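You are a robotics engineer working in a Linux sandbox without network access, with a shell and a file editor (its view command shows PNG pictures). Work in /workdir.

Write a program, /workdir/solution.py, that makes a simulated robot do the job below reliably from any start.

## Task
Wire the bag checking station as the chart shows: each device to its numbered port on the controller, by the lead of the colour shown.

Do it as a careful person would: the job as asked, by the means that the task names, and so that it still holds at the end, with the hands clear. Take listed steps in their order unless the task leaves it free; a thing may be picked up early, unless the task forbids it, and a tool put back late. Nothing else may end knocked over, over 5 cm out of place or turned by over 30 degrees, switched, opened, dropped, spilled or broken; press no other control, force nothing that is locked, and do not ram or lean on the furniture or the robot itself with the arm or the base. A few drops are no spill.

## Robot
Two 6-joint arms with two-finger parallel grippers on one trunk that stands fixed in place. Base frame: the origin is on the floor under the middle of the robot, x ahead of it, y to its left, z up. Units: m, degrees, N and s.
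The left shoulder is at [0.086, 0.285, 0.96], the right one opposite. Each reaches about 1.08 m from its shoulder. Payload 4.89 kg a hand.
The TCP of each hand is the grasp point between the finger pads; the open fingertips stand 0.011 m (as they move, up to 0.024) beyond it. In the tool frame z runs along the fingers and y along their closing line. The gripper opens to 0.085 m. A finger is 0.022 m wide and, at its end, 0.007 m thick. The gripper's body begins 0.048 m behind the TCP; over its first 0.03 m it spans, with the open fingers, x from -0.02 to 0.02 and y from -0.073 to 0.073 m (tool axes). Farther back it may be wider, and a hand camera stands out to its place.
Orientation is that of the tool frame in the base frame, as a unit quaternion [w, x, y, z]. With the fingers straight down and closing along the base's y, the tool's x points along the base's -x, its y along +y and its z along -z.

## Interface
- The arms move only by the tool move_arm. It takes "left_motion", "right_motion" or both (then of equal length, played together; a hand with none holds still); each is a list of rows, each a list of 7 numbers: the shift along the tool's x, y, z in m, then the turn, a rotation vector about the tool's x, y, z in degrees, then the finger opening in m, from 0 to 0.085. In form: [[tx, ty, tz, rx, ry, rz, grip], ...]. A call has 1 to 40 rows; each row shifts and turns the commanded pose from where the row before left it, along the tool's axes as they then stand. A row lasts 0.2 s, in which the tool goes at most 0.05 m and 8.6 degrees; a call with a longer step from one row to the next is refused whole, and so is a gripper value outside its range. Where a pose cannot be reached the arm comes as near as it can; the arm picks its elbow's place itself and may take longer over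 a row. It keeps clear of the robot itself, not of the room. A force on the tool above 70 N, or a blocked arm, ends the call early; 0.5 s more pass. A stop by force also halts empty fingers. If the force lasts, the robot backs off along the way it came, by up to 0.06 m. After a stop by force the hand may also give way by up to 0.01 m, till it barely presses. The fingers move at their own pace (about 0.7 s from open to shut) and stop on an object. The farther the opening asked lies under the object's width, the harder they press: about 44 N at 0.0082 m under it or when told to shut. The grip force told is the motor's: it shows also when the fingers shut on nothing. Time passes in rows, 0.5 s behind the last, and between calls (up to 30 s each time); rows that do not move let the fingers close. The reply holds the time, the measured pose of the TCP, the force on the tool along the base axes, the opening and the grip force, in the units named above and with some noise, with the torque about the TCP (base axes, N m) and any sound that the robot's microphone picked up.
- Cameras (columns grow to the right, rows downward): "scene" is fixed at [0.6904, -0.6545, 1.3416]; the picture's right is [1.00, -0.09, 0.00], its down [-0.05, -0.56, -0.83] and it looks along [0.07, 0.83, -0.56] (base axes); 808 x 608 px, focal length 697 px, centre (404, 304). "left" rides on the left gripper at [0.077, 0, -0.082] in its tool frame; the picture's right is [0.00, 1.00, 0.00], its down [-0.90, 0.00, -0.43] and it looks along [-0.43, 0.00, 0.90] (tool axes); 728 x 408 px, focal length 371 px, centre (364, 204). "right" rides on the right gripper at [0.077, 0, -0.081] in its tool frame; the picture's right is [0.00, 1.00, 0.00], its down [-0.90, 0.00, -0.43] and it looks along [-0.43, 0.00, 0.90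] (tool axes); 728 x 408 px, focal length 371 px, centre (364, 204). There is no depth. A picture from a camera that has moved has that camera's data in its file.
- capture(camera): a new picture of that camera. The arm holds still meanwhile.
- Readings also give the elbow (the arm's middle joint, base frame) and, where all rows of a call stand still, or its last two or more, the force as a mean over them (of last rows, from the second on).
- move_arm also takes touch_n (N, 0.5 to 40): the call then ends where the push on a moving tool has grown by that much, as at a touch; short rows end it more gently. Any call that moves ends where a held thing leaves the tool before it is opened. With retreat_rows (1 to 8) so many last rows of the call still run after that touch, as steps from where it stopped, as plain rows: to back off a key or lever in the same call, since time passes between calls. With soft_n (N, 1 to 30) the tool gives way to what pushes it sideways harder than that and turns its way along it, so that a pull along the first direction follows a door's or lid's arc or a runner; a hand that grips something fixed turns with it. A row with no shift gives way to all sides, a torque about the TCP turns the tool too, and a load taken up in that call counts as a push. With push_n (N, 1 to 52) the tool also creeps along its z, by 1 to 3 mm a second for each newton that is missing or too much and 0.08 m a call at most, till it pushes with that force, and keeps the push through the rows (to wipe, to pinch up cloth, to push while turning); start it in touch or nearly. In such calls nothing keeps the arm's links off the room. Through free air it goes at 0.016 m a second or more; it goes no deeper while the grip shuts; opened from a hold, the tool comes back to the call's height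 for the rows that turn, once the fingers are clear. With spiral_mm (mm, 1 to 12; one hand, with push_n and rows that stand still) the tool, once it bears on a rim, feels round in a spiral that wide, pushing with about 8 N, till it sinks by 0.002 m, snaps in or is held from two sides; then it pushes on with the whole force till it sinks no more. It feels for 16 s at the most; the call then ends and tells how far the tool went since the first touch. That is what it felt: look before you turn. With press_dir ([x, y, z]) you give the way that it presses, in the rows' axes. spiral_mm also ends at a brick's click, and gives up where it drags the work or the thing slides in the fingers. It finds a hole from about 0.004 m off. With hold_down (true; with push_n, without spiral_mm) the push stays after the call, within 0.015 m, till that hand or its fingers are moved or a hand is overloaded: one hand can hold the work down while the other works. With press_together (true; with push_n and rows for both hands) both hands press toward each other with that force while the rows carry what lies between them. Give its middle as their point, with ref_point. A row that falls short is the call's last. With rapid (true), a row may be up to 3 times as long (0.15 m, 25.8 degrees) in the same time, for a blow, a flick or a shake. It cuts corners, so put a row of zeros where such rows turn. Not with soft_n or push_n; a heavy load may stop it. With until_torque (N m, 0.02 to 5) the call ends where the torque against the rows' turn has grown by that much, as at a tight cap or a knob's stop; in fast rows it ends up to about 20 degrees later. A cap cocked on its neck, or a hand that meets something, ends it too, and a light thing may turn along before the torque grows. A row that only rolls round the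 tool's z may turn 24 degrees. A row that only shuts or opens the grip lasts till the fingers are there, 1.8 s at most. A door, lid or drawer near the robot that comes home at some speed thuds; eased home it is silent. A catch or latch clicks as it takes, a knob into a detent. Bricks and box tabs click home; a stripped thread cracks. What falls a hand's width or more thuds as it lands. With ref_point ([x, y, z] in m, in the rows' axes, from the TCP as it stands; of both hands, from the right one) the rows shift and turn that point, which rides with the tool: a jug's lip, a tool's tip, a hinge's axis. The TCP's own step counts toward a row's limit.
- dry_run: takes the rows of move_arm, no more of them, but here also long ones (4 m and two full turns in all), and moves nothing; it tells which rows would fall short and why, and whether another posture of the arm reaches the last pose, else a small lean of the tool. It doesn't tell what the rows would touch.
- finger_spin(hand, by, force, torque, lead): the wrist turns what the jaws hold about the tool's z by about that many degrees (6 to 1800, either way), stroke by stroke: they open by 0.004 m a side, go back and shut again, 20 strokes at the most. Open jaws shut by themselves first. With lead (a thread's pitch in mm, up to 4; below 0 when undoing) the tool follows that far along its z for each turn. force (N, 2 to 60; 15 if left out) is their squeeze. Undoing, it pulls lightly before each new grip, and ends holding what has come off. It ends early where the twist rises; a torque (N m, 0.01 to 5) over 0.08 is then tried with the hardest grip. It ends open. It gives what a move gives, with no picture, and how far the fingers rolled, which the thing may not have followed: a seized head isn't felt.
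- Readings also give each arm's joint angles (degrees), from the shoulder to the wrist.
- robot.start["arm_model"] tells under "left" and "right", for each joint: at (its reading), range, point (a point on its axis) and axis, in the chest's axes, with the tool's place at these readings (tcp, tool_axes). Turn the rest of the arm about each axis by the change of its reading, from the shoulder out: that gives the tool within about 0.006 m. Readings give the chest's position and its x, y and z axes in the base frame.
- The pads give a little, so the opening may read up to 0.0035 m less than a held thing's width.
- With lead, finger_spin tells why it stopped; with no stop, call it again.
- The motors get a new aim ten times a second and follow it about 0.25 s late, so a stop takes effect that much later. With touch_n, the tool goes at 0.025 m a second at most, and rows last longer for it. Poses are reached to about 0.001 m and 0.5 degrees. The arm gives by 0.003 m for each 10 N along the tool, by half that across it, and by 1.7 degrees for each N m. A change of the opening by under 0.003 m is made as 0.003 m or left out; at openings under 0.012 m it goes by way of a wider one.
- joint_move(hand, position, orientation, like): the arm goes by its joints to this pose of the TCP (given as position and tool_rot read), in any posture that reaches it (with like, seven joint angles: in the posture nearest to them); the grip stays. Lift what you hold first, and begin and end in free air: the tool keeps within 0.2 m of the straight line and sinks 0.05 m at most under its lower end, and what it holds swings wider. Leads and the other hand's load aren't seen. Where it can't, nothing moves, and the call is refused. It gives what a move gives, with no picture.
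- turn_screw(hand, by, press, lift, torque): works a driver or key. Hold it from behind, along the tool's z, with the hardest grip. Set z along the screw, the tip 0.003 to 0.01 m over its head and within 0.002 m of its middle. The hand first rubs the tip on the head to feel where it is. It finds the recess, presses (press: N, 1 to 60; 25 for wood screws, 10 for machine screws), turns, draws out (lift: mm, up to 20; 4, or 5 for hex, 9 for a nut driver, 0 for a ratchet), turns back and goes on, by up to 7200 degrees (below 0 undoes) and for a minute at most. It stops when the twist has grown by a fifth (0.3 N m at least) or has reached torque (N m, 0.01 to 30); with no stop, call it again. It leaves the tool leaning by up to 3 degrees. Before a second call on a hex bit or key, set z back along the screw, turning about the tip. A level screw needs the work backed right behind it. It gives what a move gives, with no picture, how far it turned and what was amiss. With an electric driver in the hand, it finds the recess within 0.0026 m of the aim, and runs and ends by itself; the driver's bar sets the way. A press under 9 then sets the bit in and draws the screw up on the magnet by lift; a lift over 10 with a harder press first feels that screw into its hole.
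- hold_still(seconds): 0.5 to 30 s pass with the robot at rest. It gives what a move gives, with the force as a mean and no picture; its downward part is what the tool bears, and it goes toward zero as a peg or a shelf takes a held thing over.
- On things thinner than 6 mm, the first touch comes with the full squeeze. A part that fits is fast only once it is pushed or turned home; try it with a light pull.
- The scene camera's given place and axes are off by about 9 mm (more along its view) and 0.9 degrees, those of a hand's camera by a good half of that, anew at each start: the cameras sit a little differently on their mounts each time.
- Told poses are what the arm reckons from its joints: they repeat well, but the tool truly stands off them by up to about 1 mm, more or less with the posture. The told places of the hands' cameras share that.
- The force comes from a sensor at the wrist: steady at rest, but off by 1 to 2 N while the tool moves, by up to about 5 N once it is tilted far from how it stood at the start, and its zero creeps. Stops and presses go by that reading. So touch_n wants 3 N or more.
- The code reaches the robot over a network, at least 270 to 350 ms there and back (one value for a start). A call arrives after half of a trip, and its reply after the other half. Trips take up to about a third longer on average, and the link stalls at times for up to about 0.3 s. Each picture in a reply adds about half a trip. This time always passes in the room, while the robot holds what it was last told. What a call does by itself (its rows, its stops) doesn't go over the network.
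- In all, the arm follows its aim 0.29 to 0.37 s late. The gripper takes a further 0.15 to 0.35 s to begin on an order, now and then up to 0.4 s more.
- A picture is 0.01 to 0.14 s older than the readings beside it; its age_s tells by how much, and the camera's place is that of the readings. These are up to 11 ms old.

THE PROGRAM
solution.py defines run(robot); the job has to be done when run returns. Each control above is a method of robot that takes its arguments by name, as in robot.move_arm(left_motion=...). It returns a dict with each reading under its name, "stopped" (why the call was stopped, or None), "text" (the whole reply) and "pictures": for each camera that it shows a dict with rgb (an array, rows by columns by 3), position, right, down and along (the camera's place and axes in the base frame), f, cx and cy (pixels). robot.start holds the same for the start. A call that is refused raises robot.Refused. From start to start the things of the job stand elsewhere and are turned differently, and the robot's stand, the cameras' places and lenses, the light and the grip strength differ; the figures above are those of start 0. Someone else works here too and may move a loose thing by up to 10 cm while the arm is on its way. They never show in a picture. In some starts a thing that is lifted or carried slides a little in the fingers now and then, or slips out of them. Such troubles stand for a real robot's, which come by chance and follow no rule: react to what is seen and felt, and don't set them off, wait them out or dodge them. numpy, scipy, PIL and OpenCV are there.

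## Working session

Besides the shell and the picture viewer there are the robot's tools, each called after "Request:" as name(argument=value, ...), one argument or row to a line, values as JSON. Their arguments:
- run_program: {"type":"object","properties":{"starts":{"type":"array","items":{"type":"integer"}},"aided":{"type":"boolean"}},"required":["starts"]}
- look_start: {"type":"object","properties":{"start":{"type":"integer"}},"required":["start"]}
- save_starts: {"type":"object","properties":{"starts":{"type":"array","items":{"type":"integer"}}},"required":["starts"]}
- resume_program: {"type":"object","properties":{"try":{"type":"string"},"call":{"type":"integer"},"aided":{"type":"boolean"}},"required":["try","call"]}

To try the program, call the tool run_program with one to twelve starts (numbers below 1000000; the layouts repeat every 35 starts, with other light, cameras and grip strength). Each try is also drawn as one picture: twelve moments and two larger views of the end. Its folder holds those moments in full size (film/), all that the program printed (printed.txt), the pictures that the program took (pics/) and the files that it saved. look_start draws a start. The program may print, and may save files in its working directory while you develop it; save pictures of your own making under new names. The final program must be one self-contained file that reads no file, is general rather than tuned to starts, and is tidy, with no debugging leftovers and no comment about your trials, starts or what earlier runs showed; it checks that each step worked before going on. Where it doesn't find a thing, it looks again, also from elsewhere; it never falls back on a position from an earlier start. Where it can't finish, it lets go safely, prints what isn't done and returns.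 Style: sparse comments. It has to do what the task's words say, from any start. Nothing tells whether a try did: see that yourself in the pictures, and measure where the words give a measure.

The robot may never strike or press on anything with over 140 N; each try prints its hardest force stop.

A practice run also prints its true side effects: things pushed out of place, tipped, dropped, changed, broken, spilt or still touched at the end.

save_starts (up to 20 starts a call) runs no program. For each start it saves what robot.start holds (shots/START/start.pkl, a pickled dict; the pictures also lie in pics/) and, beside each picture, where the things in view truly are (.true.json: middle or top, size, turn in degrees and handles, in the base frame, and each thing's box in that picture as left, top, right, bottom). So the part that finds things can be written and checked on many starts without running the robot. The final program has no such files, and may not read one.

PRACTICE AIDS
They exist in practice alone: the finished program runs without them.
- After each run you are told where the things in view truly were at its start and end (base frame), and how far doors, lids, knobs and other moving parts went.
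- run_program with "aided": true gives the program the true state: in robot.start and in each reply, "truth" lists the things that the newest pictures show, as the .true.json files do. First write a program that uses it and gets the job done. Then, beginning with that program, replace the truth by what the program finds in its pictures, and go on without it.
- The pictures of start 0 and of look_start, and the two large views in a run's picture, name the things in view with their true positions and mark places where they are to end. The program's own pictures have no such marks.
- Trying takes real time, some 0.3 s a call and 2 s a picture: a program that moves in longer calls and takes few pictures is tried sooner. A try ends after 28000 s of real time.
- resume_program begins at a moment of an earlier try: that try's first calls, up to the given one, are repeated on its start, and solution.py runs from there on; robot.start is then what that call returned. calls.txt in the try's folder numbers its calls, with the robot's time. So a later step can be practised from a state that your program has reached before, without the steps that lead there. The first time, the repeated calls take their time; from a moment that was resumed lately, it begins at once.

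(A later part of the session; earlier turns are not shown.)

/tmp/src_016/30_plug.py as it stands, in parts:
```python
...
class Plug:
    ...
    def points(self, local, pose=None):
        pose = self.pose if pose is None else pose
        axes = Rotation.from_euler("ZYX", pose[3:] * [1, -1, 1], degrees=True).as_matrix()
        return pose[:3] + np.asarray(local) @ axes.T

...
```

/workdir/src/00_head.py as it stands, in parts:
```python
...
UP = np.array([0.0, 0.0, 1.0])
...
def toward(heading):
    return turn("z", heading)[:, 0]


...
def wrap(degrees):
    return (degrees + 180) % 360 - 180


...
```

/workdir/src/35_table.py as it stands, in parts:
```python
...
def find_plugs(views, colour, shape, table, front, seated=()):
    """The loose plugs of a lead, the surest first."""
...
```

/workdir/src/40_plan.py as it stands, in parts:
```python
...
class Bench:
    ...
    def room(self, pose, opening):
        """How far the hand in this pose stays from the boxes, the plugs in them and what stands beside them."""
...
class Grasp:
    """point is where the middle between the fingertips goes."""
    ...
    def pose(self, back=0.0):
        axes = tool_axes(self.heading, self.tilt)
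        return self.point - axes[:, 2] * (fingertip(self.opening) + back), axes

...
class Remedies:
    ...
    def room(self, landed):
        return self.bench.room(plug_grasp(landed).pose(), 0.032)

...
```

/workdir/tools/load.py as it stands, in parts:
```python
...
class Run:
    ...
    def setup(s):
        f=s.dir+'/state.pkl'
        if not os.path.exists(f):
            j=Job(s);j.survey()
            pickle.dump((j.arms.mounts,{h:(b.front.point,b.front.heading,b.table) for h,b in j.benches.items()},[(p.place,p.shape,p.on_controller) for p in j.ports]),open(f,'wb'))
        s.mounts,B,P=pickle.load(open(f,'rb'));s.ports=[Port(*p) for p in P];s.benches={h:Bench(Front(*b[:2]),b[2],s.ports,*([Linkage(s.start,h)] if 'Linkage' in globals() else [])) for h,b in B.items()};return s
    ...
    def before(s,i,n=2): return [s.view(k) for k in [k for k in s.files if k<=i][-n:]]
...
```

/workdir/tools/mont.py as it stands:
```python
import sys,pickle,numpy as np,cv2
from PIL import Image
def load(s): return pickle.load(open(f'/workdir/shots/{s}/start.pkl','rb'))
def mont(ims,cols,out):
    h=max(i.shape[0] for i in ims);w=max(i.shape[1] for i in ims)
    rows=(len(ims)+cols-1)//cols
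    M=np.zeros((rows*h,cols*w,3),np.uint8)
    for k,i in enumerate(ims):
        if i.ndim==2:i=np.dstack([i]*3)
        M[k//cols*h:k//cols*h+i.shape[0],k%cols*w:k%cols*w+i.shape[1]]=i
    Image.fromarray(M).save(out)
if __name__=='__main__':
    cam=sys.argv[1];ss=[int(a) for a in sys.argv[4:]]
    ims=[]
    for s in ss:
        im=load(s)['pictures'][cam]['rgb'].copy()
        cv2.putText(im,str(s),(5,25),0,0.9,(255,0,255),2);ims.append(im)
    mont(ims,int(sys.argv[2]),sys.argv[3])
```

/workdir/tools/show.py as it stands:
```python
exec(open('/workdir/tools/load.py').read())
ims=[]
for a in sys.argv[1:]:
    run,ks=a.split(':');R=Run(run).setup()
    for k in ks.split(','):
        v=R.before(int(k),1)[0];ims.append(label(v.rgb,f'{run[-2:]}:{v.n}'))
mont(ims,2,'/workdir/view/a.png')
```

View /workdir/view/a.png

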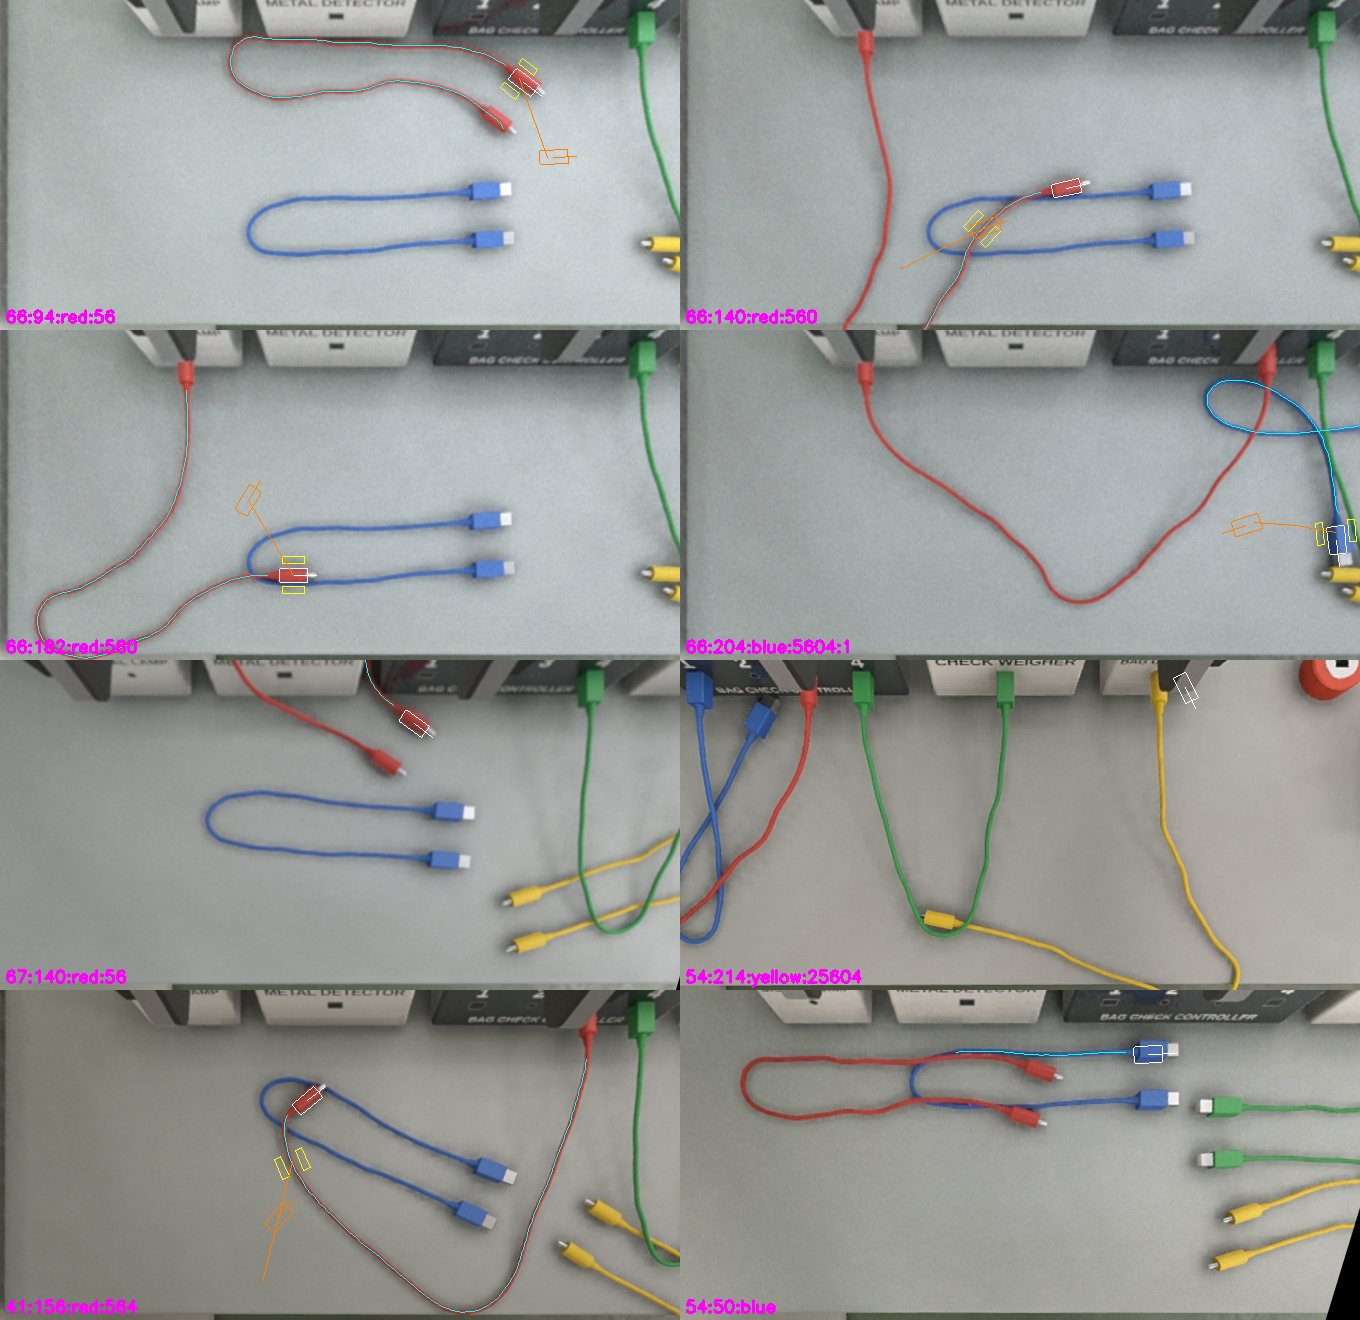

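```bash
cd /workdir; python tools/show.py 021_start67:136,138; python - <<'E'
exec(open('/workdir/tools/load.py').read())
R=Run('021_start67').setup();vs=R.before(140,3);b=R.benches['left']
for p in find_plugs(vs,'red','round',b.table,b.front):
  print(p.pose)
  for tilt in (15,30,45):
    r=[]
    for along in (0,.008,.014,.02):
      heading, middle = wrap(p.heading + 180), p.points([along, 0, 0]) * [1, 1, 0]
      point = middle + 0.006 * toward(heading) + (b.table + 0.0042 + 0.011 * np.sin(np.radians(tilt))) * UP
      g=Grasp(point,heading,tilt,.023);r.append(round(b.room(g.pose(),.023),4))
    print(tilt,r)
E
```

```text
[   0.8568    0.2365    0.7467 -125.557     1.2287   -0.001 ]
15 [np.float64(0.0), np.float64(0.0), np.float64(0.0), np.float64(0.0)]
30 [np.float64(0.0), np.float64(0.0), np.float64(0.0018), np.float64(0.0045)]
45 [np.float64(0.0042), np.float64(0.0088), np.float64(0.0123), np.float64(0.0158)]
[   0.8166    0.2656    0.7468 -125.1665    4.5273    0.0004]
15 [np.float64(0.0199), np.float64(0.0244), np.float64(0.0278), np.float64(0.0312)]
30 [np.float64(0.0323), np.float64(0.0369), np.float64(0.0403), np.float64(0.0437)]
45 [np.float64(0.0438), np.float64(0.0484), np.float64(0.0518), np.float64(0.0553)]
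```

View /workdir/view/a.png

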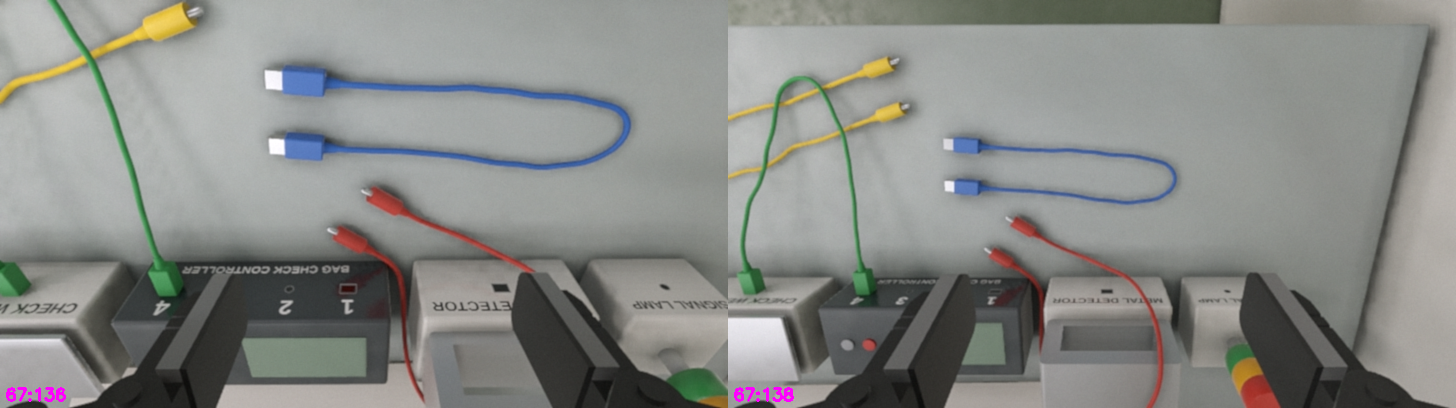

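```bash
cd /workdir; ls; wc -l src/*.py; ls tools dev; cat tools/build.sh
```

```text
dev
pics
runs
shots
solution.py
src
start0
tools
view
   49 src/00_head.py
  103 src/10_view.py
   30 src/15_colour.py
  219 src/20_station.py
   75 src/25_chart.py
  137 src/30_plug.py
  159 src/35_table.py
  374 src/40_plan.py
   85 src/50_arms.py
  450 src/60_job.py
 1681 total
dev:
base.py
e1.py
e10.py
e11.py
e2.py
e3.py
e4.py
e5.py
e6.py
e7.py
e8.py
e9.py
hook.py
st.py

tools:
ba0.py
build.sh
ed.py
lg.py
lg2.py
load.py
m2.py
mkst.py
mont.py
mp.py
show.py
st.py
t_cal.py
t_det.py
t_dim.py
t_ins.py
t_plan.py
t_port.py
t_prof.py
t_sight.py
t_steps.py
t_strip.py
t_top.py
t_wall.py
tr.sh
#!/bin/bash
cd /workdir; cat src/*.py "$@" > solution.py; python -c "import ast;ast.parse(open('solution.py').read())"; python -m pyflakes solution.py 2>/dev/null | head; wc -l solution.py
```

```bash
cd /workdir; cat src/00_head.py src/10_view.py src/15_colour.py src/20_station.py
```

```text
"""Wires the bag checking station as its chart shows."""
from contextlib import suppress
from dataclasses import dataclass, field, replace
from functools import cache
from itertools import combinations, product

import cv2
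import numpy as np
from scipy.ndimage import gaussian_filter1d, map_coordinates
from scipy.optimize import least_squares, linear_sum_assignment
from scipy.spatial import cKDTree
from scipy.spatial.transform import Rotation

HANDS = ("left", "right")
UP = np.array([0.0, 0.0, 1.0])


class Trouble(Exception):
    """A step did not work."""


class DeadEnd(Trouble):
    """The same step would not work a second time."""


def other_than(hand):
    return HANDS[hand == "left"]


def turn(axis, degrees):
    return Rotation.from_euler(axis, degrees, degrees=True).as_matrix()


def toward(heading):
    return turn("z", heading)[:, 0]


def heading_of(vector):
    return float(np.degrees(np.arctan2(vector[1], vector[0])))


def wrap(degrees):
    return (degrees + 180) % 360 - 180


def tool_axes(heading, tilt, roll=0.0):
    """Fingers down, leaning forward along the heading, the camera behind them."""
    return turn("z", heading) @ turn("x", roll) @ turn("y", -tilt) @ np.diag([-1.0, 1.0, -1.0])


# ---------------------------------------------------------------- cameras

class View:
    """A picture of a hand camera; its place follows that camera's mount correction."""

    def __init__(self, picture, hand, mounts, tool, opening):
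        self.rgb = np.ascontiguousarray(picture["rgb"])
        self.hand, self.mounts, self.tool, self.opening = hand, mounts, tool, opening
        self.told_place = np.array(picture["position"], float)
        axes = np.array([picture["right"], picture["down"], picture["along"]], float).T
        self.told_axes = Rotation.from_matrix(axes).as_matrix()
        self.lens = np.array([[picture["f"], 0, picture["cx"] - 0.5],
                              [0, picture["f"], picture["cy"] - 0.5], [0, 0, 1]])
        self.grey = cv2.cvtColor(self.rgb, cv2.COLOR_RGB2GRAY)
        self.kept = {}

    def pose(self, mount=None):
        mount = self.mounts[self.hand] if mount is None else mount
        return (self.told_place + self.told_axes @ mount[:3],
                self.told_axes @ cv2.Rodrigues(mount[3:].copy())[0])

    def pixels(self, points):
        place, axes = self.pose()
        local = (np.asarray(points) - place) @ axes @ self.lens.T
        return local[..., :2] / np.maximum(local[..., 2:], 1e-4)

    def rays(self, pixels, mount=None):
        place, axes = self.pose(mount)
        pixels = np.asarray(pixels, float)
        flat = (pixels - self.lens[:2, 2]) / self.lens[0, 0]
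        rays = np.concatenate([flat, np.ones_like(flat[..., :1])], -1) @ axes.T
        return place, rays / np.linalg.norm(rays, axis=-1, keepdims=True)

    def on_plane(self, pixels, point, normal):
        place, rays = self.rays(pixels)
        return place + rays * ((point - place) @ normal / (rays @ normal))[..., None]

    def flatten(self, image, corner, column_step, row_step, size):
        """The image as it falls on a plane grid."""
        place, axes = self.pose()
        grid = self.lens @ axes.T @ np.array([column_step, row_step, corner - place]).T
        return cv2.warpPerspective(image, grid, size, flags=cv2.INTER_LINEAR | cv2.WARP_INVERSE_MAP)

    def clear(self):
        """1 where the hand's own fingers cannot be in the picture."""
        if "clear" not in self.kept:
            mask = np.ones(self.grey.shape, np.uint8)
            place, axes = self.tool
            for part in finger_parts(self.opening, 0.003):
                hull = cv2.convexHull(np.clip(self.pixels(place + part @ axes.T), -3e3, 3e3).astype(np.int32))
                cv2.fillConvexPoly(mask, hull, 0)
            mask[:2] = mask[-2:] = mask[:, :2] = mask[:, -2:] = 0
            self.kept["clear"] = mask
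        return self.kept["clear"]


def fingertip(opening):
    """How far the fingertips stand beyond the TCP."""
    return np.sqrt(0.0575 ** 2 - (opening / 2 - 0.0055) ** 2) - 0.0329


def box_corners(xs, ys, zs):
    return np.array([[x, y, z] for x in xs for y in ys for z in zs])


def finger_parts(opening, margin=0.0):
    """Convex pieces of both fingers and their links, in tool axes."""
    tip, half, m = fingertip(opening), opening / 2, margin

    def cut(x, inner, outer, z):
        return box_corners((-x - m, x + m), (inner - m, outer + m), (z,))

    knuckle = cut(0.014, half, half + 0.031, tip - 0.047)
    root = cut(0.011, half, half + 0.015, tip - 0.034)
    pieces = [np.vstack([cut(0.011, half, half + 0.007, tip + m), root]),
              np.vstack([root, knuckle]),
              np.vstack([cut(0.0195, half, half + 0.014, tip - 0.039), cut(0.0195, 0.007, 0.02, -0.075)]),
              np.vstack([knuckle, cut(0.014, 0.045, 0.068, -0.068 - 0.2 * opening)])]
    return pieces + [piece * [1, -1, 1] for piece in pieces]


def meet(places, rays, owner, count):
    """For each owner, the point nearest to all of its rays."""
    across = np.eye(3) - rays[:, :, None] * rays[:, None, :]
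    left, right = np.zeros((count, 3, 3)), np.zeros((count, 3))
    np.add.at(left, owner, across)
    np.add.at(right, owner, np.einsum("nij,nj->ni", across, places))
    return np.linalg.solve(left + 1e-9 * np.eye(3), right[..., None])[..., 0]


def peak(score):
    """The highest value of a score map and its place to a fraction of a cell."""
    row, column = np.unravel_index(np.argmax(score), score.shape)
    if not (0 < row < score.shape[0] - 1 and 0 < column < score.shape[1] - 1):
        return -1.0, np.array([column, row], float)

    def shift(a, b, c):
        return 0.5 * (a - c) / min(a - 2 * b + c, -1e-9)

    return float(score[row, column]), np.array([column + shift(*score[row, column - 1:column + 2]),
                                                row + shift(*score[row - 1:row + 2, column])])


# ---------------------------------------------------------------- colours

HUES = {"red": 3.0, "yellow": 49.0, "green": 125.0, "blue": 219.0}
CHROMA = {"red": (1.0, -0.5, -0.5), "yellow": (0.5, 0.5, -1.0), "green": (-0.5, 1.0, -0.5), "blue": (-1.0, 0.0, 1.0)}


def balanced(view):
    """The picture with its colour cast taken out, the usual grey at 1."""
    if "balanced" not in view.kept:
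        rgb = cv2.GaussianBlur(view.rgb.astype(np.float32), (0, 0), 0.6)
        some = rgb[::4, ::4].reshape(-1, 3)
        some = some[some.sum(1) >= np.percentile(some.sum(1), 55)]
        view.kept["balanced"] = rgb / np.maximum(np.median(some, 0), 1)
    return view.kept["balanced"]


def chroma(view, colour):
    if ("chroma", colour) not in view.kept:
        view.kept["chroma", colour] = balanced(view) @ np.float32(CHROMA[colour])
    return view.kept["chroma", colour]


def colour_mask(view, colour):
    if ("mask", colour) not in view.kept:
        hue, saturation, value = cv2.split(cv2.cvtColor(balanced(view), cv2.COLOR_RGB2HSV))
        near = np.abs(wrap(hue - HUES[colour])) < (20 if colour in ("red", "yellow") else 28)
        view.kept["mask", colour] = (near & (saturation > 0.3) & (saturation * value > 0.13)).astype(np.uint8)
    return view.kept["mask", colour]


# ---------------------------------------------------------------- the station

@dataclass
class Front:
    """The upright plane of the boxes' fronts; heading points into the boxes."""
    point: np.ndarray
    heading: float

    @property
    def inward(self):
        return toward(self.heading)

    @property
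    def rightward(self):
        return toward(self.heading - 90)

    def gap(self, points):
        return (self.point - points) @ self.inward

    def along(self, points):
        return (points - self.point) @ self.rightward

    def at(self, along, z):
        return self.point * [1, 1, 0] + np.multiply.outer(along, self.rightward) + np.multiply.outer(z, UP)


class Strip:
    """A part of the front plane, drawn as seen from straight ahead."""

    def __init__(self, front, middle, half_width, half_height, cell):
        self.cell, self.right = cell, front.rightward
        self.size = (2 * round(half_width / cell) + 1, 2 * round(half_height / cell) + 1)
        self.corner = middle - (self.right * (self.size[0] // 2) - UP * (self.size[1] // 2)) * cell

    def draw(self, view, image=None):
        image = view.grey.astype(np.float32) if image is None else image
        return view.flatten(image, self.corner, self.right * self.cell, -UP * self.cell, self.size)

    def point(self, cells):
        cells = np.asarray(cells, float) * self.cell
        return self.corner + cells[..., :1] * self.right - cells[..., 1:] * UP


def stereo_points(first, second):
    sift = cv2.SIFT_create(contrastThreshold=0.015)
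    found = [sift.detectAndCompute(cv2.normalize(v.grey, None, 0, 255, cv2.NORM_MINMAX), v.clear())
             for v in (first, second)]
    if min(len(keys) for keys, _ in found) < 2:
        return np.zeros((0, 3))
    (place_a, rays_a), (place_b, rays_b) = [v.rays([k.pt for k in keys])
                                            for v, (keys, _) in zip((first, second), found)]
    normals = np.cross(rays_a, place_b - place_a)
    normals /= np.linalg.norm(normals, axis=1, keepdims=True)
    allowed = (np.abs(normals @ rays_b.T) < 0.012).astype(np.uint8)
    pairs = np.array([(m[0].queryIdx, m[0].trainIdx)
                      for m in cv2.BFMatcher().knnMatch(found[0][1], found[1][1], 2, allowed)
                      if len(m) == 2 and m[0].distance < 0.75 * m[1].distance], int).reshape(-1, 2)
    count = len(pairs)
    points = meet(np.repeat([place_a, place_b], count, 0), np.vstack([rays_a[pairs[:, 0]], rays_b[pairs[:, 1]]]),
                  np.tile(np.arange(count), 2), count)
    depth = np.einsum("ni,ni->n", points - place_a, rays_a[pairs[:, 0]])
    return points[(depth > 0.1) & (depth < 0.8)]


def upright_plane(points):
    """The upright plane before the robot that carries the widest spread of marks."""
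    best, front = 0, None
    for heading in np.arange(-30.0, 30.1, 0.5):
        depth, along = points @ toward(heading), points @ toward(heading - 90)
        for distance in np.unique(np.round(depth / 0.003)) * 0.003:
            on = np.abs(depth - distance) < 0.006
            if on.sum() > best:
                low, high = np.percentile(points[on, 2], (15, 85))
                cells = {(round(a / 0.01), round(z / 0.012)) for a, z in zip(along[on], points[on, 2])}
                score = len(cells) * min(1.0, (high - low) / 0.02) ** 2
                if score > best:
                    middle = np.median(points[on], 0)
                    best, front = score, Front(middle + toward(heading) * (np.median(depth[on]) - middle @ toward(heading)), heading)
    if best < 15:
        raise Trouble("the fronts of the boxes were not found")
    return front


def follow_marks(views, front, reach):
    """Corners on the front plane, each with its pixel in every view that shows it."""
    strip, half = Strip(front, front.point, 0.55, 0.055, 0.0005), 14
    search = round(reach / strip.cell)
    drawn = [cv2.GaussianBlur(strip.draw(v), (0, 0), 1.0) for v in views]
    valid = [cv2.erode(strip.draw(v, v.clear()), np.ones((2 * half + 1,) * 2), borderValue=0) for v in views]
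    grid = strip.point(np.stack(np.meshgrid(np.arange(strip.size[0]), np.arange(strip.size[1])), -1))
    nearness = [ok / np.linalg.norm(grid - v.pose()[0], axis=-1) for v, ok in zip(views, valid)]
    nearest, tracks = np.argmax(nearness, 0), []
    for k, image in enumerate(drawn):
        corners = cv2.goodFeaturesToTrack(image, 40, 0.08, 14, mask=valid[k] * (nearest == k), blockSize=9)
        for x, y in ([] if corners is None else corners[:, 0].astype(int)):
            patch = image[y - half:y + half + 1, x - half:x + half + 1]
            track = [(k, views[k].pixels(strip.point((x, y))))]
            for j, other in enumerate(drawn):
                if j == k or not valid[j][y, x]:
                    continue
                left, top = max(0, x - half - search), max(0, y - half - search)
                area = other[top:y + half + search + 1, left:x + half + search + 1]
                score, place = peak(cv2.matchTemplate(area, patch, cv2.TM_CCOEFF_NORMED))
                if score > 0.85:
                    track.append((j, views[j].pixels(strip.point(place + (left + half, top + half)))))
            if len(track) >= 3:
                tracks.append(track)
    return tracks


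def adjust_mount(views, tracks):
    """The mount correction that makes the rays of each mark meet, and the marks."""
    owner = np.array([k for k, track in enumerate(tracks) for _ in track])
    shown = np.array([j for track in tracks for j, _ in track])
    pixels = np.array([p for track in tracks for _, p in track])

    def misses(mount):
        places, rays = np.zeros((2, len(owner), 3))
        for j, view in enumerate(views):
            places[shown == j], rays[shown == j] = view.rays(pixels[shown == j], mount)
        points = meet(places, rays, owner, len(tracks))
        seen = points[owner] - places
        return np.cross(seen / np.linalg.norm(seen, axis=1, keepdims=True), rays) * views[0].lens[0, 0], points

    mount, good = views[0].mounts[views[0].hand], np.ones(len(tracks), bool)
    for limit in (3.0, 1.5, 1.2):
        mount = least_squares(lambda m: np.r_[misses(m)[0][good[owner]].ravel(), m[:3] / 0.005, m[3:] / 0.01],
                              mount, loss="soft_l1", f_scale=0.5, x_scale=0.01).x
        miss, points = misses(mount)
        worst = np.zeros(len(tracks))
        np.maximum.at(worst, owner, np.linalg.norm(miss, axis=1))
        good = worst < max(limit, np.median(worst))
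    return mount, points[good]


def calibrate(views, front):
    """Corrects one camera's mount; gives the front plane as this camera sees it."""
    for reach in (0.012, 0.004):
        tracks = follow_marks(views, front, reach)
        if len(tracks) < 15:
            raise Trouble("too few marks on the boxes to set the camera by")
        views[0].mounts[views[0].hand], points = adjust_mount(views, tracks)
        along, gap = front.along(points), front.gap(points)
        line = least_squares(lambda c: c[0] + c[1] * along - gap, [np.median(gap), 0.0],
                             loss="cauchy", f_scale=0.0005).x
        front = Front(front.point - line[0] * front.inward, front.heading - np.degrees(line[1]))
    return front


@dataclass(eq=False)
class Port:
    place: np.ndarray
    shape: str
    on_controller: bool
    seated: str = ""
    used: bool = False
    home: bool = False


def port_pattern(shape, on_controller, cell):
    """A dark hole with a thin light rim, on a dark or a light face."""
    fine = cell / 4
    across, down = (4 * (2 * round(half / cell) + 1) for half in ((0.011, 0.0085) if shape == "square" else (0.008, 0.008)))
    x, y = np.meshgrid((np.arange(across) - (across - 1) / 2) * fine, (np.arange(down) - (down - 1) / 2) * fine)
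    outside = np.maximum(np.abs(x) - 0.0065, np.abs(y) - 0.0045) if shape == "square" else np.hypot(x, y) - 0.0032
    hole, rim, face = (0.0, 1.0, 0.1) if on_controller else (0.0, 0.8, 1.0)
    pattern = np.select([outside < 0, outside < 0.0007], [hole, rim], face).astype(np.float32)
    return cv2.resize(cv2.GaussianBlur(pattern, (0, 0), 0.0006 / fine), None, fx=0.25, fy=0.25, interpolation=cv2.INTER_AREA)


def port_scores(views, strip, shape, on_controller):
    """How well a port fits at each cell of the strip, over the views that show that cell."""
    pattern = port_pattern(shape, on_controller, strip.cell)
    rows, columns = (n // 2 for n in pattern.shape)
    total, weights = np.zeros((2, strip.size[1], strip.size[0]), np.float32)
    for view in views:
        image = cv2.copyMakeBorder(strip.draw(view), rows, rows, columns, columns, cv2.BORDER_REPLICATE)
        weight = cv2.erode(strip.draw(view, view.clear()), np.ones(pattern.shape), borderValue=0)
        total += weight * cv2.matchTemplate(image, pattern, cv2.TM_CCOEFF_NORMED)
        weights += weight
    return total / np.maximum(weights, min(2, len(views)))


def find_ports(views, front):
    """The ports of the one row that runs along the boxes, from left to right."""
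    strip = Strip(front, front.point, 0.55, 0.045, 0.0005)
    found = []
    for shape in ("square", "round"):
        for on_controller in (True, False):
            score = port_scores(views, strip, shape, on_controller)
            tops = (score == cv2.dilate(score, np.ones((21, 21)))) & (score > (0.5 if on_controller else 0.8))
            for row, column in zip(*np.nonzero(tops)):
                place = strip.point(peak(score[row - 2:row + 3, column - 2:column + 3])[1] + (column - 2, row - 2))
                found.append((score[row, column], Port(place, shape, on_controller)))
    found.sort(key=lambda item: -item[0])
    rows = [[item for item in found if abs(item[1].place[2] - port.place[2]) < 0.0025] for _, port in found]
    ports = []
    for _, port in max(rows, key=lambda row: sum(score ** 4 for score, _ in row), default=[]):
        if all(np.linalg.norm(port.place - other.place) > 0.025 for other in ports):
            ports.append(port)
    return sorted(ports, key=lambda port: front.along(port.place))


def merged(rows, front):
    ports = []
    for port in (port for row in rows for port in row):
        if all(np.linalg.norm(port.place - other.place) > 0.025 for other in ports):
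            ports.append(port)
    return sorted(ports, key=lambda port: front.along(port.place))


def sight_port(view, front, port):
    """Where the port shows between the fingers; else where the survey had it."""
    surveyed = front.at(front.along(port.place), port.place[2])
    pattern = port_pattern(port.shape, port.on_controller, 0.00025)[8:-8, 10:-10]
    strip = Strip(front, surveyed, *(np.array(pattern.shape[::-1]) // 2 * 0.00025 + 0.005), 0.00025)
    score, cell = peak(cv2.matchTemplate(strip.draw(view), pattern, cv2.TM_CCOEFF_NORMED))
    return strip.point(cell + np.array(pattern.shape[::-1]) // 2) if score > 0.45 else surveyed
```

```bash
cd /workdir; cat src/40_plan.py
```

```text
# ---------------------------------------------------------------- planning

TILT = 20.0
# How far behind the front each tier of the station begins, and its height.
TIERS = ((0.0, 0.09), (0.008, 0.145), (0.022, 0.17))
# The free room to the left and to the right of the outermost ports, and before the boxes.
SIDE_ROOM = (0.17, 0.25)
TABLE_DEPTH = 0.28


@cache
def hand_points(opening):
    """Points all over the hand, in tool axes."""
    parts = finger_parts(opening) + [box_corners((-0.038, 0.038), (-0.03, 0.03), (-0.07, -0.15)),
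                                     box_corners((-0.02, 0.02), (-0.045, 0.045), (-0.07, -0.15)),
                                     box_corners((-0.062, -0.03), (-0.022, 0.022), (-0.076, -0.125)),
                                     box_corners((0.055, 0.1), (-0.03, 0.03), (-0.065, -0.115))]
    points = np.vstack([np.linspace(a, b, 6) for part in parts for a, b in combinations(part, 2)])
    return points[np.unique(np.round(points / 0.004), axis=0, return_index=True)[1]]


class Linkage:
    """An arm's joints, to tell beforehand how it would stand."""

    def __init__(self, start, hand):
        model, chest, axes = start["arm_model"][hand], np.array(start["chest position"]), np.array(start["chest axes"])
        real = np.ptp(model["range"], axis=1) > 0
        self.home, self.range = np.radians(model["at"])[real], np.radians(model["range"])[real]
        self.points, self.axes = chest + np.array(model["point"])[real] @ axes, np.array(model["axis"])[real] @ axes
        self.tool = chest + np.array(model["tcp"]) @ axes, (np.array(model["tool_axes"]) @ axes).T

    def stand(self, angles):
        turned, shift, points, axes = np.eye(3), np.zeros(3), [], []
        for angle, point, axis in zip(angles - self.home, self.points, self.axes):
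            points.append(turned @ point + shift)
            axes.append(turned @ axis)
            turned = turned @ cv2.Rodrigues(axis * angle)[0]
            shift = points[-1] - turned @ point
        return np.array(points), np.array(axes), (turned @ self.tool[0] + shift, turned @ self.tool[1])

    def solve(self, pose, angles):
        """The joint angles for a pose, sought from the given ones; None where it is out of reach."""
        for _ in range(25):
            points, axes, (place, tool) = self.stand(angles)
            miss = np.r_[pose[0] - place, cv2.Rodrigues(pose[1] @ tool.T)[0].ravel()]
            if np.linalg.norm(miss) < 0.002:
                return angles if np.all((angles > self.range[:, 0] + 0.12) & (angles < self.range[:, 1] - 0.12)) else None
            slopes = np.c_[np.cross(axes, place - points), axes]
            step = slopes @ np.linalg.solve(slopes.T @ slopes + 1e-4 * np.eye(6), miss)
            angles = angles + step * min(1.0, 0.35 / np.abs(step).max())
        return None


@dataclass
class Bench:
    """The station as one hand knows it."""
    front: Front
    table: float
    ports: list
    arm: Linkage

    def at(self, along, gap, height):
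        return self.front.at(along, self.table + height) - gap * self.front.inward

    def beside(self, points):
        """How far points lie out beyond the leftmost and the rightmost port."""
        along = self.front.along(points)
        return np.array([self.front.along(self.ports[0].place) - np.min(along), np.max(along) - self.front.along(self.ports[-1].place)])

    def room(self, pose, opening):
        """How far the hand in this pose stays from the boxes, the plugs in them and what stands beside them."""
        points = pose[0] + hand_points(round(opening, 3)) @ pose[1].T
        gap, height = self.front.gap(points), points[:, 2] - self.table
        rooms = [np.hypot(np.maximum(gap + back, 0), np.maximum(height - top, 0)).min() for back, top in TIERS]
        for port in self.ports:
            if port.seated:
                aside = np.hypot(self.front.along(points) - self.front.along(port.place), points[:, 2] - port.place[2])
                rooms.append(np.hypot(np.maximum(aside - 0.009, 0), np.maximum(gap - 0.035, 0)).min())
        return min(*rooms, *(SIDE_ROOM - self.beside(points)))

    def allows(self, poses, opening, spare=0.0):
        """Whether hand and arm get through these poses with this much to spare."""
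        if min(self.room(pose, opening) for pose in poses) <= spare:
            return False
        angles = self.arm.home
        for pose in poses:
            angles = self.arm.solve(pose, angles)
            if angles is None or SIDE_ROOM[0] - self.beside(self.arm.stand(angles)[0])[0] < 0.045 + spare:
                return False
        return True

    def serves(self, port):
        """Whether the arm reaches the port with some bend left in it."""
        return self.arm.solve(Grasp(port.place + 0.015 * self.front.inward, self.front.heading, TILT, 0.016).pose(), self.arm.home) is not None

    def seat(self, port, colour):
        """The plug as it sits when it is home."""
        middle = self.front.at(self.front.along(port.place), port.place[2]) - self.front.inward * MODELS[port.shape].length / 2
        return Plug(colour, port.shape, np.r_[middle, self.front.heading, 0, 0])


def any_lead(view, colours=HUES):
    return np.max([colour_mask(view, colour) * (colour in colours) for colour in HUES], 0)


class Clutter:
    """Tells where leads may be, leaving out the given pieces of the own one and what is thinner than thickness."""

    def __init__(self, views, place, own=None, left_out=(), colours=HUES, margin=0.0015, thickness=0.0):
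        self.maps = []
        for view in views:
            scale = magnification(view, place)
            thick = cv2.morphologyEx(any_lead(view), cv2.MORPH_OPEN, disc(thickness / 2 * scale))
            leads = any_lead(view, colours) & thick & ~(any_lead(view, [own]) & cover(view, left_out, 0.002 * scale))
            grown = disc(margin * scale)
            self.maps.append((view, cv2.dilate(leads, grown), view.clear() & ~cv2.dilate(thick, grown)))

    def taken(self, points):
        shown, ruled_out = np.zeros((2, len(points)), bool)
        for view, leads, bare in self.maps:
            pixels = view.pixels(points)
            shown |= sample(leads, pixels) > 0.5
            ruled_out |= sample(bare, pixels) > 0.5
        return shown & ~ruled_out

    def footprint(self, bench, place):
        """What is taken round a place, as a search tree on the table's plane."""
        grid = box_corners(np.arange(-0.2, 0.2, 0.004), np.arange(-0.2, 0.2, 0.004), np.arange(0.002, 0.04, 0.005))
        grid += place * [1, 1, 0] + bench.table * UP
        grid = grid[bench.front.gap(grid) > 0]
        return cKDTree(grid[self.taken(grid), :2])


@dataclass
class Grasp:
    """point is where the middle between the fingertips goes."""
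    point: np.ndarray
    heading: float
    tilt: float
    opening: float
    crowding: float = 0.0

    def pose(self, back=0.0):
        axes = tool_axes(self.heading, self.tilt)
        return self.point - axes[:, 2] * (fingertip(self.opening) + back), axes

    def fits(self, bench, spare):
        return bench.allows([self.pose(0.05), self.pose()], self.opening, spare)

    def swept(self, left, right):
        """Points that the fingers pass as they come down and shut on a thing reaching this far to each side."""
        outer = self.opening / 2 + 0.007
        across = np.r_[np.arange(-outer, -right, 0.0015), np.arange(outer, left, -0.0015)]
        local = box_corners(np.linspace(-0.011, 0.011, 9), across, np.arange(0, -0.045, -0.002))
        return self.point + local @ self.pose()[1].T


def plug_grasp(plug, play=0.008, shift=0.0):
    """A hold from which the plug can be pushed in, with this play on each side of it."""
    return Grasp(plug.place + turn("z", plug.heading) @ [-0.002, shift, -0.002], plug.heading, TILT, plug.model.width + 2 * play)


def plan_grasp(bench, views, plug, spare):
    """The least crowded way to take the plug for pushing it in, if there is a free one."""
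    clutter, half = Clutter(views, plug.place, plug.colour, plug_parts(plug)[:2]), plug.model.width / 2
    over = box_corners(np.arange(-0.012, 0.027, 0.002), (-0.002, 0.002), (0.006, 0.009, 0.012))
    under = box_corners(np.arange(-0.013, 0.01, 0.001), (-half - 0.001, -half, half, half + 0.001), (-0.005, -0.003))
    grasps = []
    for play, shift in ((0.008, 0), (0.006, 0), (0.006, 0.003), (0.006, -0.003), (0.004, 0), (0.004, 0.0015), (0.004, -0.0015)):
        grasp = plug_grasp(plug, play, shift)
        passed = [grasp.swept(half - shift + 0.002, half + shift + 0.002), plug.points(over), plug.points(under)]
        grasp.crowding = clutter.taken(np.vstack(passed)).sum()
        if grasp.crowding <= 20 and grasp.fits(bench, spare):
            grasps.append(grasp)
    return min(grasps, key=lambda grasp: max(grasp.crowding, 3), default=None)


def plug_holds(bench, views, plug):
    """Ways to lift the plug just to lay it elsewhere, the fingertips above the cords on the table."""
    parts, half = plug_parts(plug)[:2], plug.model.width / 2
    cords, plugs = (Clutter(views, plug.place, plug.colour, parts, thickness=thickness) for thickness in (0.0, 0.01))
    holds = []
    for about, tilt, along in product((0, 180), (0.0, 15.0, 30.0), (0.0, 0.008, -0.008)):
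        heading, middle = wrap(plug.heading + about), plug.points([along, 0, 0]) * [1, 1, 0]
        point = middle + 0.006 * (tilt > 0) * toward(heading) + (bench.table + 0.0042 + 0.011 * np.sin(np.radians(tilt))) * UP
        hold = Grasp(point, heading, tilt, plug.model.width + 0.009)
        if hold.fits(bench, 0.003):
            swept = hold.swept(half + 0.002, half + 0.002)
            over = plug.points(box_corners(along + np.arange(-0.011, 0.0111, 0.001), (-0.002, 0, 0.002), (0.007, 0.01)))
            hold.crowding = (cords.taken(swept[swept[:, 2] > bench.table + 0.009]).sum() + 10 * plugs.taken(swept).sum()
                             + 10 * cords.taken(over).sum() + tilt + 2000 * abs(along) + abs(heading) / 6)
            holds.append(hold)
    return sorted(holds, key=lambda hold: hold.crowding)


def trace_cord(view, views, plug, table):
    """Points along the plug's cord in one view, 5 mm apart; at a fork it keeps to what lies on the table."""
    maps = {each: cv2.GaussianBlur(evidence(each, plug.colour), (0, 0), 1.0) for each in views}
    start = view.pixels(plug.points([-plug.model.length / 2 - 0.011, 0, 0]))
    points, heading, unseen = [view.on_plane(start, UP * (table + 0.002), UP)], plug.heading + 180, 0
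    bends = np.arange(-48.0, 49.0, 4.0)
    ways = np.array([toward(bend) for bend in bends])
    while len(points) < 160 and unseen < 5:
        ahead = points[-1] + np.multiply.outer([0.003, 0.005, 0.007, 0.009, 0.012], ways @ turn("z", heading).T)
        levels = {each: sample(maps[each], each.pixels(ahead)) for each in views}
        lying = 0.6 * levels[view] + 0.4 * np.min(list(levels.values()), 0)
        best = np.argmax(gaussian_filter1d(lying.mean(0), 1.5) - 0.15 * (bends / 48) ** 2)
        if levels[view][:, best].mean() < -0.2:
            break
        unseen = unseen + 1 if levels[view][1, best] < 0.1 else 0
        heading += bends[best]
        points.append(ahead[1, best])
    return np.array(points[:len(points) - unseen])


def cord_pieces(cord):
    return [point + box_corners(*[(-0.003, 0.003)] * 3) for point in cord]


@dataclass
class Site:
    """A place on a cord: how much cord runs to the plug, how much of that is slack, and the ways to pinch it."""
    place: np.ndarray
    length: float
    slack: float
    pinches: list
    cost: float


def cord_sites(bench, views, lead, cord):
    """Where the cord lies on the table and can be pinched."""
    sites = []
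    for k in range(4, len(cord) - 2, 2):
        stretch, tries = cord[k - 2:k + 3], lead.tries("drag", cord[k], 0.02)
        if tries > 1 or bench.front.gap(cord[k]) > TABLE_DEPTH - 0.015 or any(
                sample(evidence(view, lead.colour), view.pixels(stretch)).mean() < -0.1 for view in views):
            continue
        along, pinches = heading_of(stretch[-1] - stretch[0]), []
        for tilt, heading in product((0.0, 15.0, 30.0), sorted((along, wrap(along + 180)), key=abs)):
            point = cord[k] + 0.0075 * (tilt > 0) * toward(heading) + (0.011 * np.sin(np.radians(tilt)) - 0.0015) * UP
            pinch = Grasp(point, heading, tilt, 0.016)
            if bench.room(pinch.pose(), pinch.opening) > 0.006:
                pinches.append(pinch)
        if pinches:
            clutter = Clutter(views, cord[k], lead.colour, cord_pieces(cord[max(0, k - 8):k + 9]), margin=0.001)
            crowding = clutter.taken(pinches[0].swept(0.003, 0.003)).sum()
            slack = 0.005 * k - np.linalg.norm(cord[k] - cord[0])
            cost = 0.005 * k + 2 * slack + 0.004 * min(crowding, 200) + 0.3 * tries + 0.001 * pinches[0].tilt
            sites.append(Site(cord[k], 0.005 * k, slack, pinches, cost))
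    chosen = []
    for site in sorted(sites, key=lambda site: site.cost):
        if len(chosen) < 4 and all(abs(site.length - other.length) > 0.025 for other in chosen):
            site.pinches = [pinch for pinch in site.pinches if pinch.fits(bench, 0.005)]
            chosen += [site] * bool(site.pinches)
    return chosen


@dataclass
class Drag:
    """The pinched cord is lifted, swung round its plug and drawn away from it."""
    plug: Plug
    site: Site
    swing: float
    draw: float
    pinches: list

    @property
    def arm(self):
        return (self.site.place - self.plug.place) * [1, 1, 0]

    def shift(self, swing, draw):
        return turn("z", swing) @ self.arm * (1 + draw / np.linalg.norm(self.arm)) - self.arm

    def end(self):
        return self.site.place + self.shift(self.swing, self.draw + self.site.slack / 2)

    def way(self, pose):
        lift, draw = np.clip(0.35 * self.site.length, 0.015, 0.09), self.draw + self.site.slack / 2
        short = lift ** 2 / (2 * np.linalg.norm(self.arm))
        stages = [(0, 0, 0.012), *((swing, -short, lift) for swing in np.linspace(0, self.swing, 4)),
                  (self.swing, draw - short, lift), (self.swing, draw, 0.015)]
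        return [(self.site.place + self.shift(swing, out) + turn("z", swing) @ (pose[0] - self.site.place) + up * UP,
                 turn("z", swing) @ pose[1]) for swing, out, up in stages]

    def landed(self, part=1.0):
        """The plug afterwards, if it makes this part of the turn."""
        way = turn("z", self.swing) @ self.arm / np.linalg.norm(self.arm)
        trailing = wrap(heading_of(-self.arm) - self.plug.heading) * min(1.0, self.site.length / 0.15)
        heading = wrap(self.plug.heading + part * (self.swing + trailing))
        return Plug(self.plug.colour, self.plug.shape, np.r_[self.plug.place + self.draw * way, heading, 0, 0])


@dataclass
class Lift:
    """The plug itself is lifted and laid down elsewhere."""
    plug: Plug
    shift: np.ndarray
    swing: float
    pinches: list

    def way(self, pose):
        return [(self.plug.place + part * self.shift + turn("z", part * self.swing) @ (pose[0] - self.plug.place) + up * UP,
                 turn("z", part * self.swing) @ pose[1]) for part, up in ((0, 0.045), (0.5, 0.045), (1, 0.045), (1, 0.0005))]

    def landed(self):
        heading = wrap(self.plug.heading + self.swing)
        return Plug(self.plug.colour, self.plug.shape, np.r_[self.plug.place + self.shift, heading, 0, 0])


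class Remedies:
    """The ways to get a plug that cannot be taken as it lies into the open, each with a cost."""

    def __init__(self, bench, views, lead, plug):
        self.bench, self.views, self.lead, self.plug = bench, views, lead, plug
        self.cord = max((trace_cord(view, views, plug, bench.table) for view in views), key=len)
        wired = {port.seated for port in bench.ports} - {plug.colour}
        self.wired, self.others, self.own = (
            Clutter(views, plug.place, plug.colour, plug_parts(plug) + cord_pieces(self.cord[:24]), colours).footprint(bench, plug.place)
            for colours in (wired, set(HUES) - {plug.colour}, [plug.colour]))

    def overdrawn(self, place, goal, length):
        """Whether a place this far along the cord cannot go to the goal because the lead's other end is plugged in."""
        ports = self.lead.ports
        sure = max(np.linalg.norm(ports[0].place - ports[1].place) + 0.05, 0.005 * len(self.cord) - 0.05) - length
        return any(port.seated and np.linalg.norm(goal - port.place) > max(sure, np.linalg.norm(place - port.place)) for port in ports)

    def landing(self, landed, floppy):
        line = landed.points(np.outer((-0.025, -0.012, 0, 0.012, 0.026), [1, 0, 0]))[:, :2]
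        others, own = (max(0.0, 1 - tree.query(line)[0].min() / 0.03) for tree in (self.others, self.own))
        return ((0.6 - 0.3 * floppy) * others + 0.6 * (1 - floppy) * own + 0.004 * max(0.0, abs(landed.heading) - 100)
                + 8 * max(0.0, self.bench.front.gap(landed.place) - TABLE_DEPTH + 0.06) + 12 * max(0.0, 0.03 - self.room(landed)))

    def room(self, landed):
        return self.bench.room(plug_grasp(landed).pose(), 0.032)

    def drags(self):
        for site, swing, draw in product(cord_sites(self.bench, self.views, self.lead, self.cord),
                                         np.arange(-90, 91, 15.0), (0.03, 0.05, 0.07, 0.09, 0.12)):
            drag = Drag(self.plug, site, swing, draw, site.pinches)
            end, landed, floppy = drag.end(), drag.landed(), min(1.0, site.length / 0.2)
            if self.bench.front.gap(end) < TABLE_DEPTH + 0.01 and not self.overdrawn(site.place, end, site.length):
                passed = [self.cord[:round(site.length / 0.005)], np.linspace(self.plug.place, landed.place, 25),
                          np.linspace(site.place, end, 25)]
                snags = sum(self.wired.query(line[:, :2])[0].min() < 0.004 for line in passed)
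                yield (site.cost + 0.3 * snags + 0.5 * np.linalg.norm(end - site.place) + self.landing(landed, floppy)
                       + 0.003 * floppy * max(0.0, abs(swing) - 45) + 12 * max(0.0, 0.015 - self.room(drag.landed(1 - 0.6 * floppy)))), drag

    def lifts(self):
        plug, tries = self.plug, self.lead.tries("lift", self.plug.place)
        holds = plug_holds(self.bench, self.views, plug) if tries < 3 else []
        holds = holds[2 * tries:] or holds
        holds = [hold for hold in holds if hold.crowding < holds[0].crowding + 30]
        tail = self.cord[20] if len(self.cord) > 20 else plug.points([-0.125, 0, 0])
        steps = np.arange(-0.12, 0.121, 0.015)
        for x, y, swing in product(steps, steps, (-40, 0, 40)) if holds else ():
            shift = np.array([x, y, 0.0])
            lift = Lift(plug, shift, wrap(heading_of(plug.place + shift - tail) - plug.heading) + swing, holds)
            backward = np.linalg.norm(plug.place - tail) - np.linalg.norm(plug.place + shift - tail)
            if (0.02 < np.hypot(x, y) < 0.15 and self.bench.front.gap(plug.place + shift) > 0.05
                    and not self.overdrawn(plug.place, plug.place + shift, 0.0)):
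                yield (0.001 * holds[0].crowding + 0.3 * tries + np.hypot(x, y) + 3 * max(0.0, backward) + 0.002 * abs(swing)
                       + 0.0005 * abs(lift.swing) + self.landing(lift.landed(), 0.0)), lift

    def best(self, takers):
        """The cheapest remedy that the arm has room for, with one pinch; after it one of the takers should get the plug."""
        least, best = np.inf, None
        for cost, remedy in sorted([*self.drags(), *self.lifts()], key=lambda item: item[0]):
            if cost < least:
                cost += 0.4 * (not any(plug_grasp(remedy.landed()).fits(taker, 0.006) for taker in takers))
            for pinch in remedy.pinches:
                if cost < least and self.bench.allows(remedy.way(pinch.pose()), pinch.opening, 0.003):
                    least, best = cost, replace(remedy, pinches=[pinch])
        return best
```

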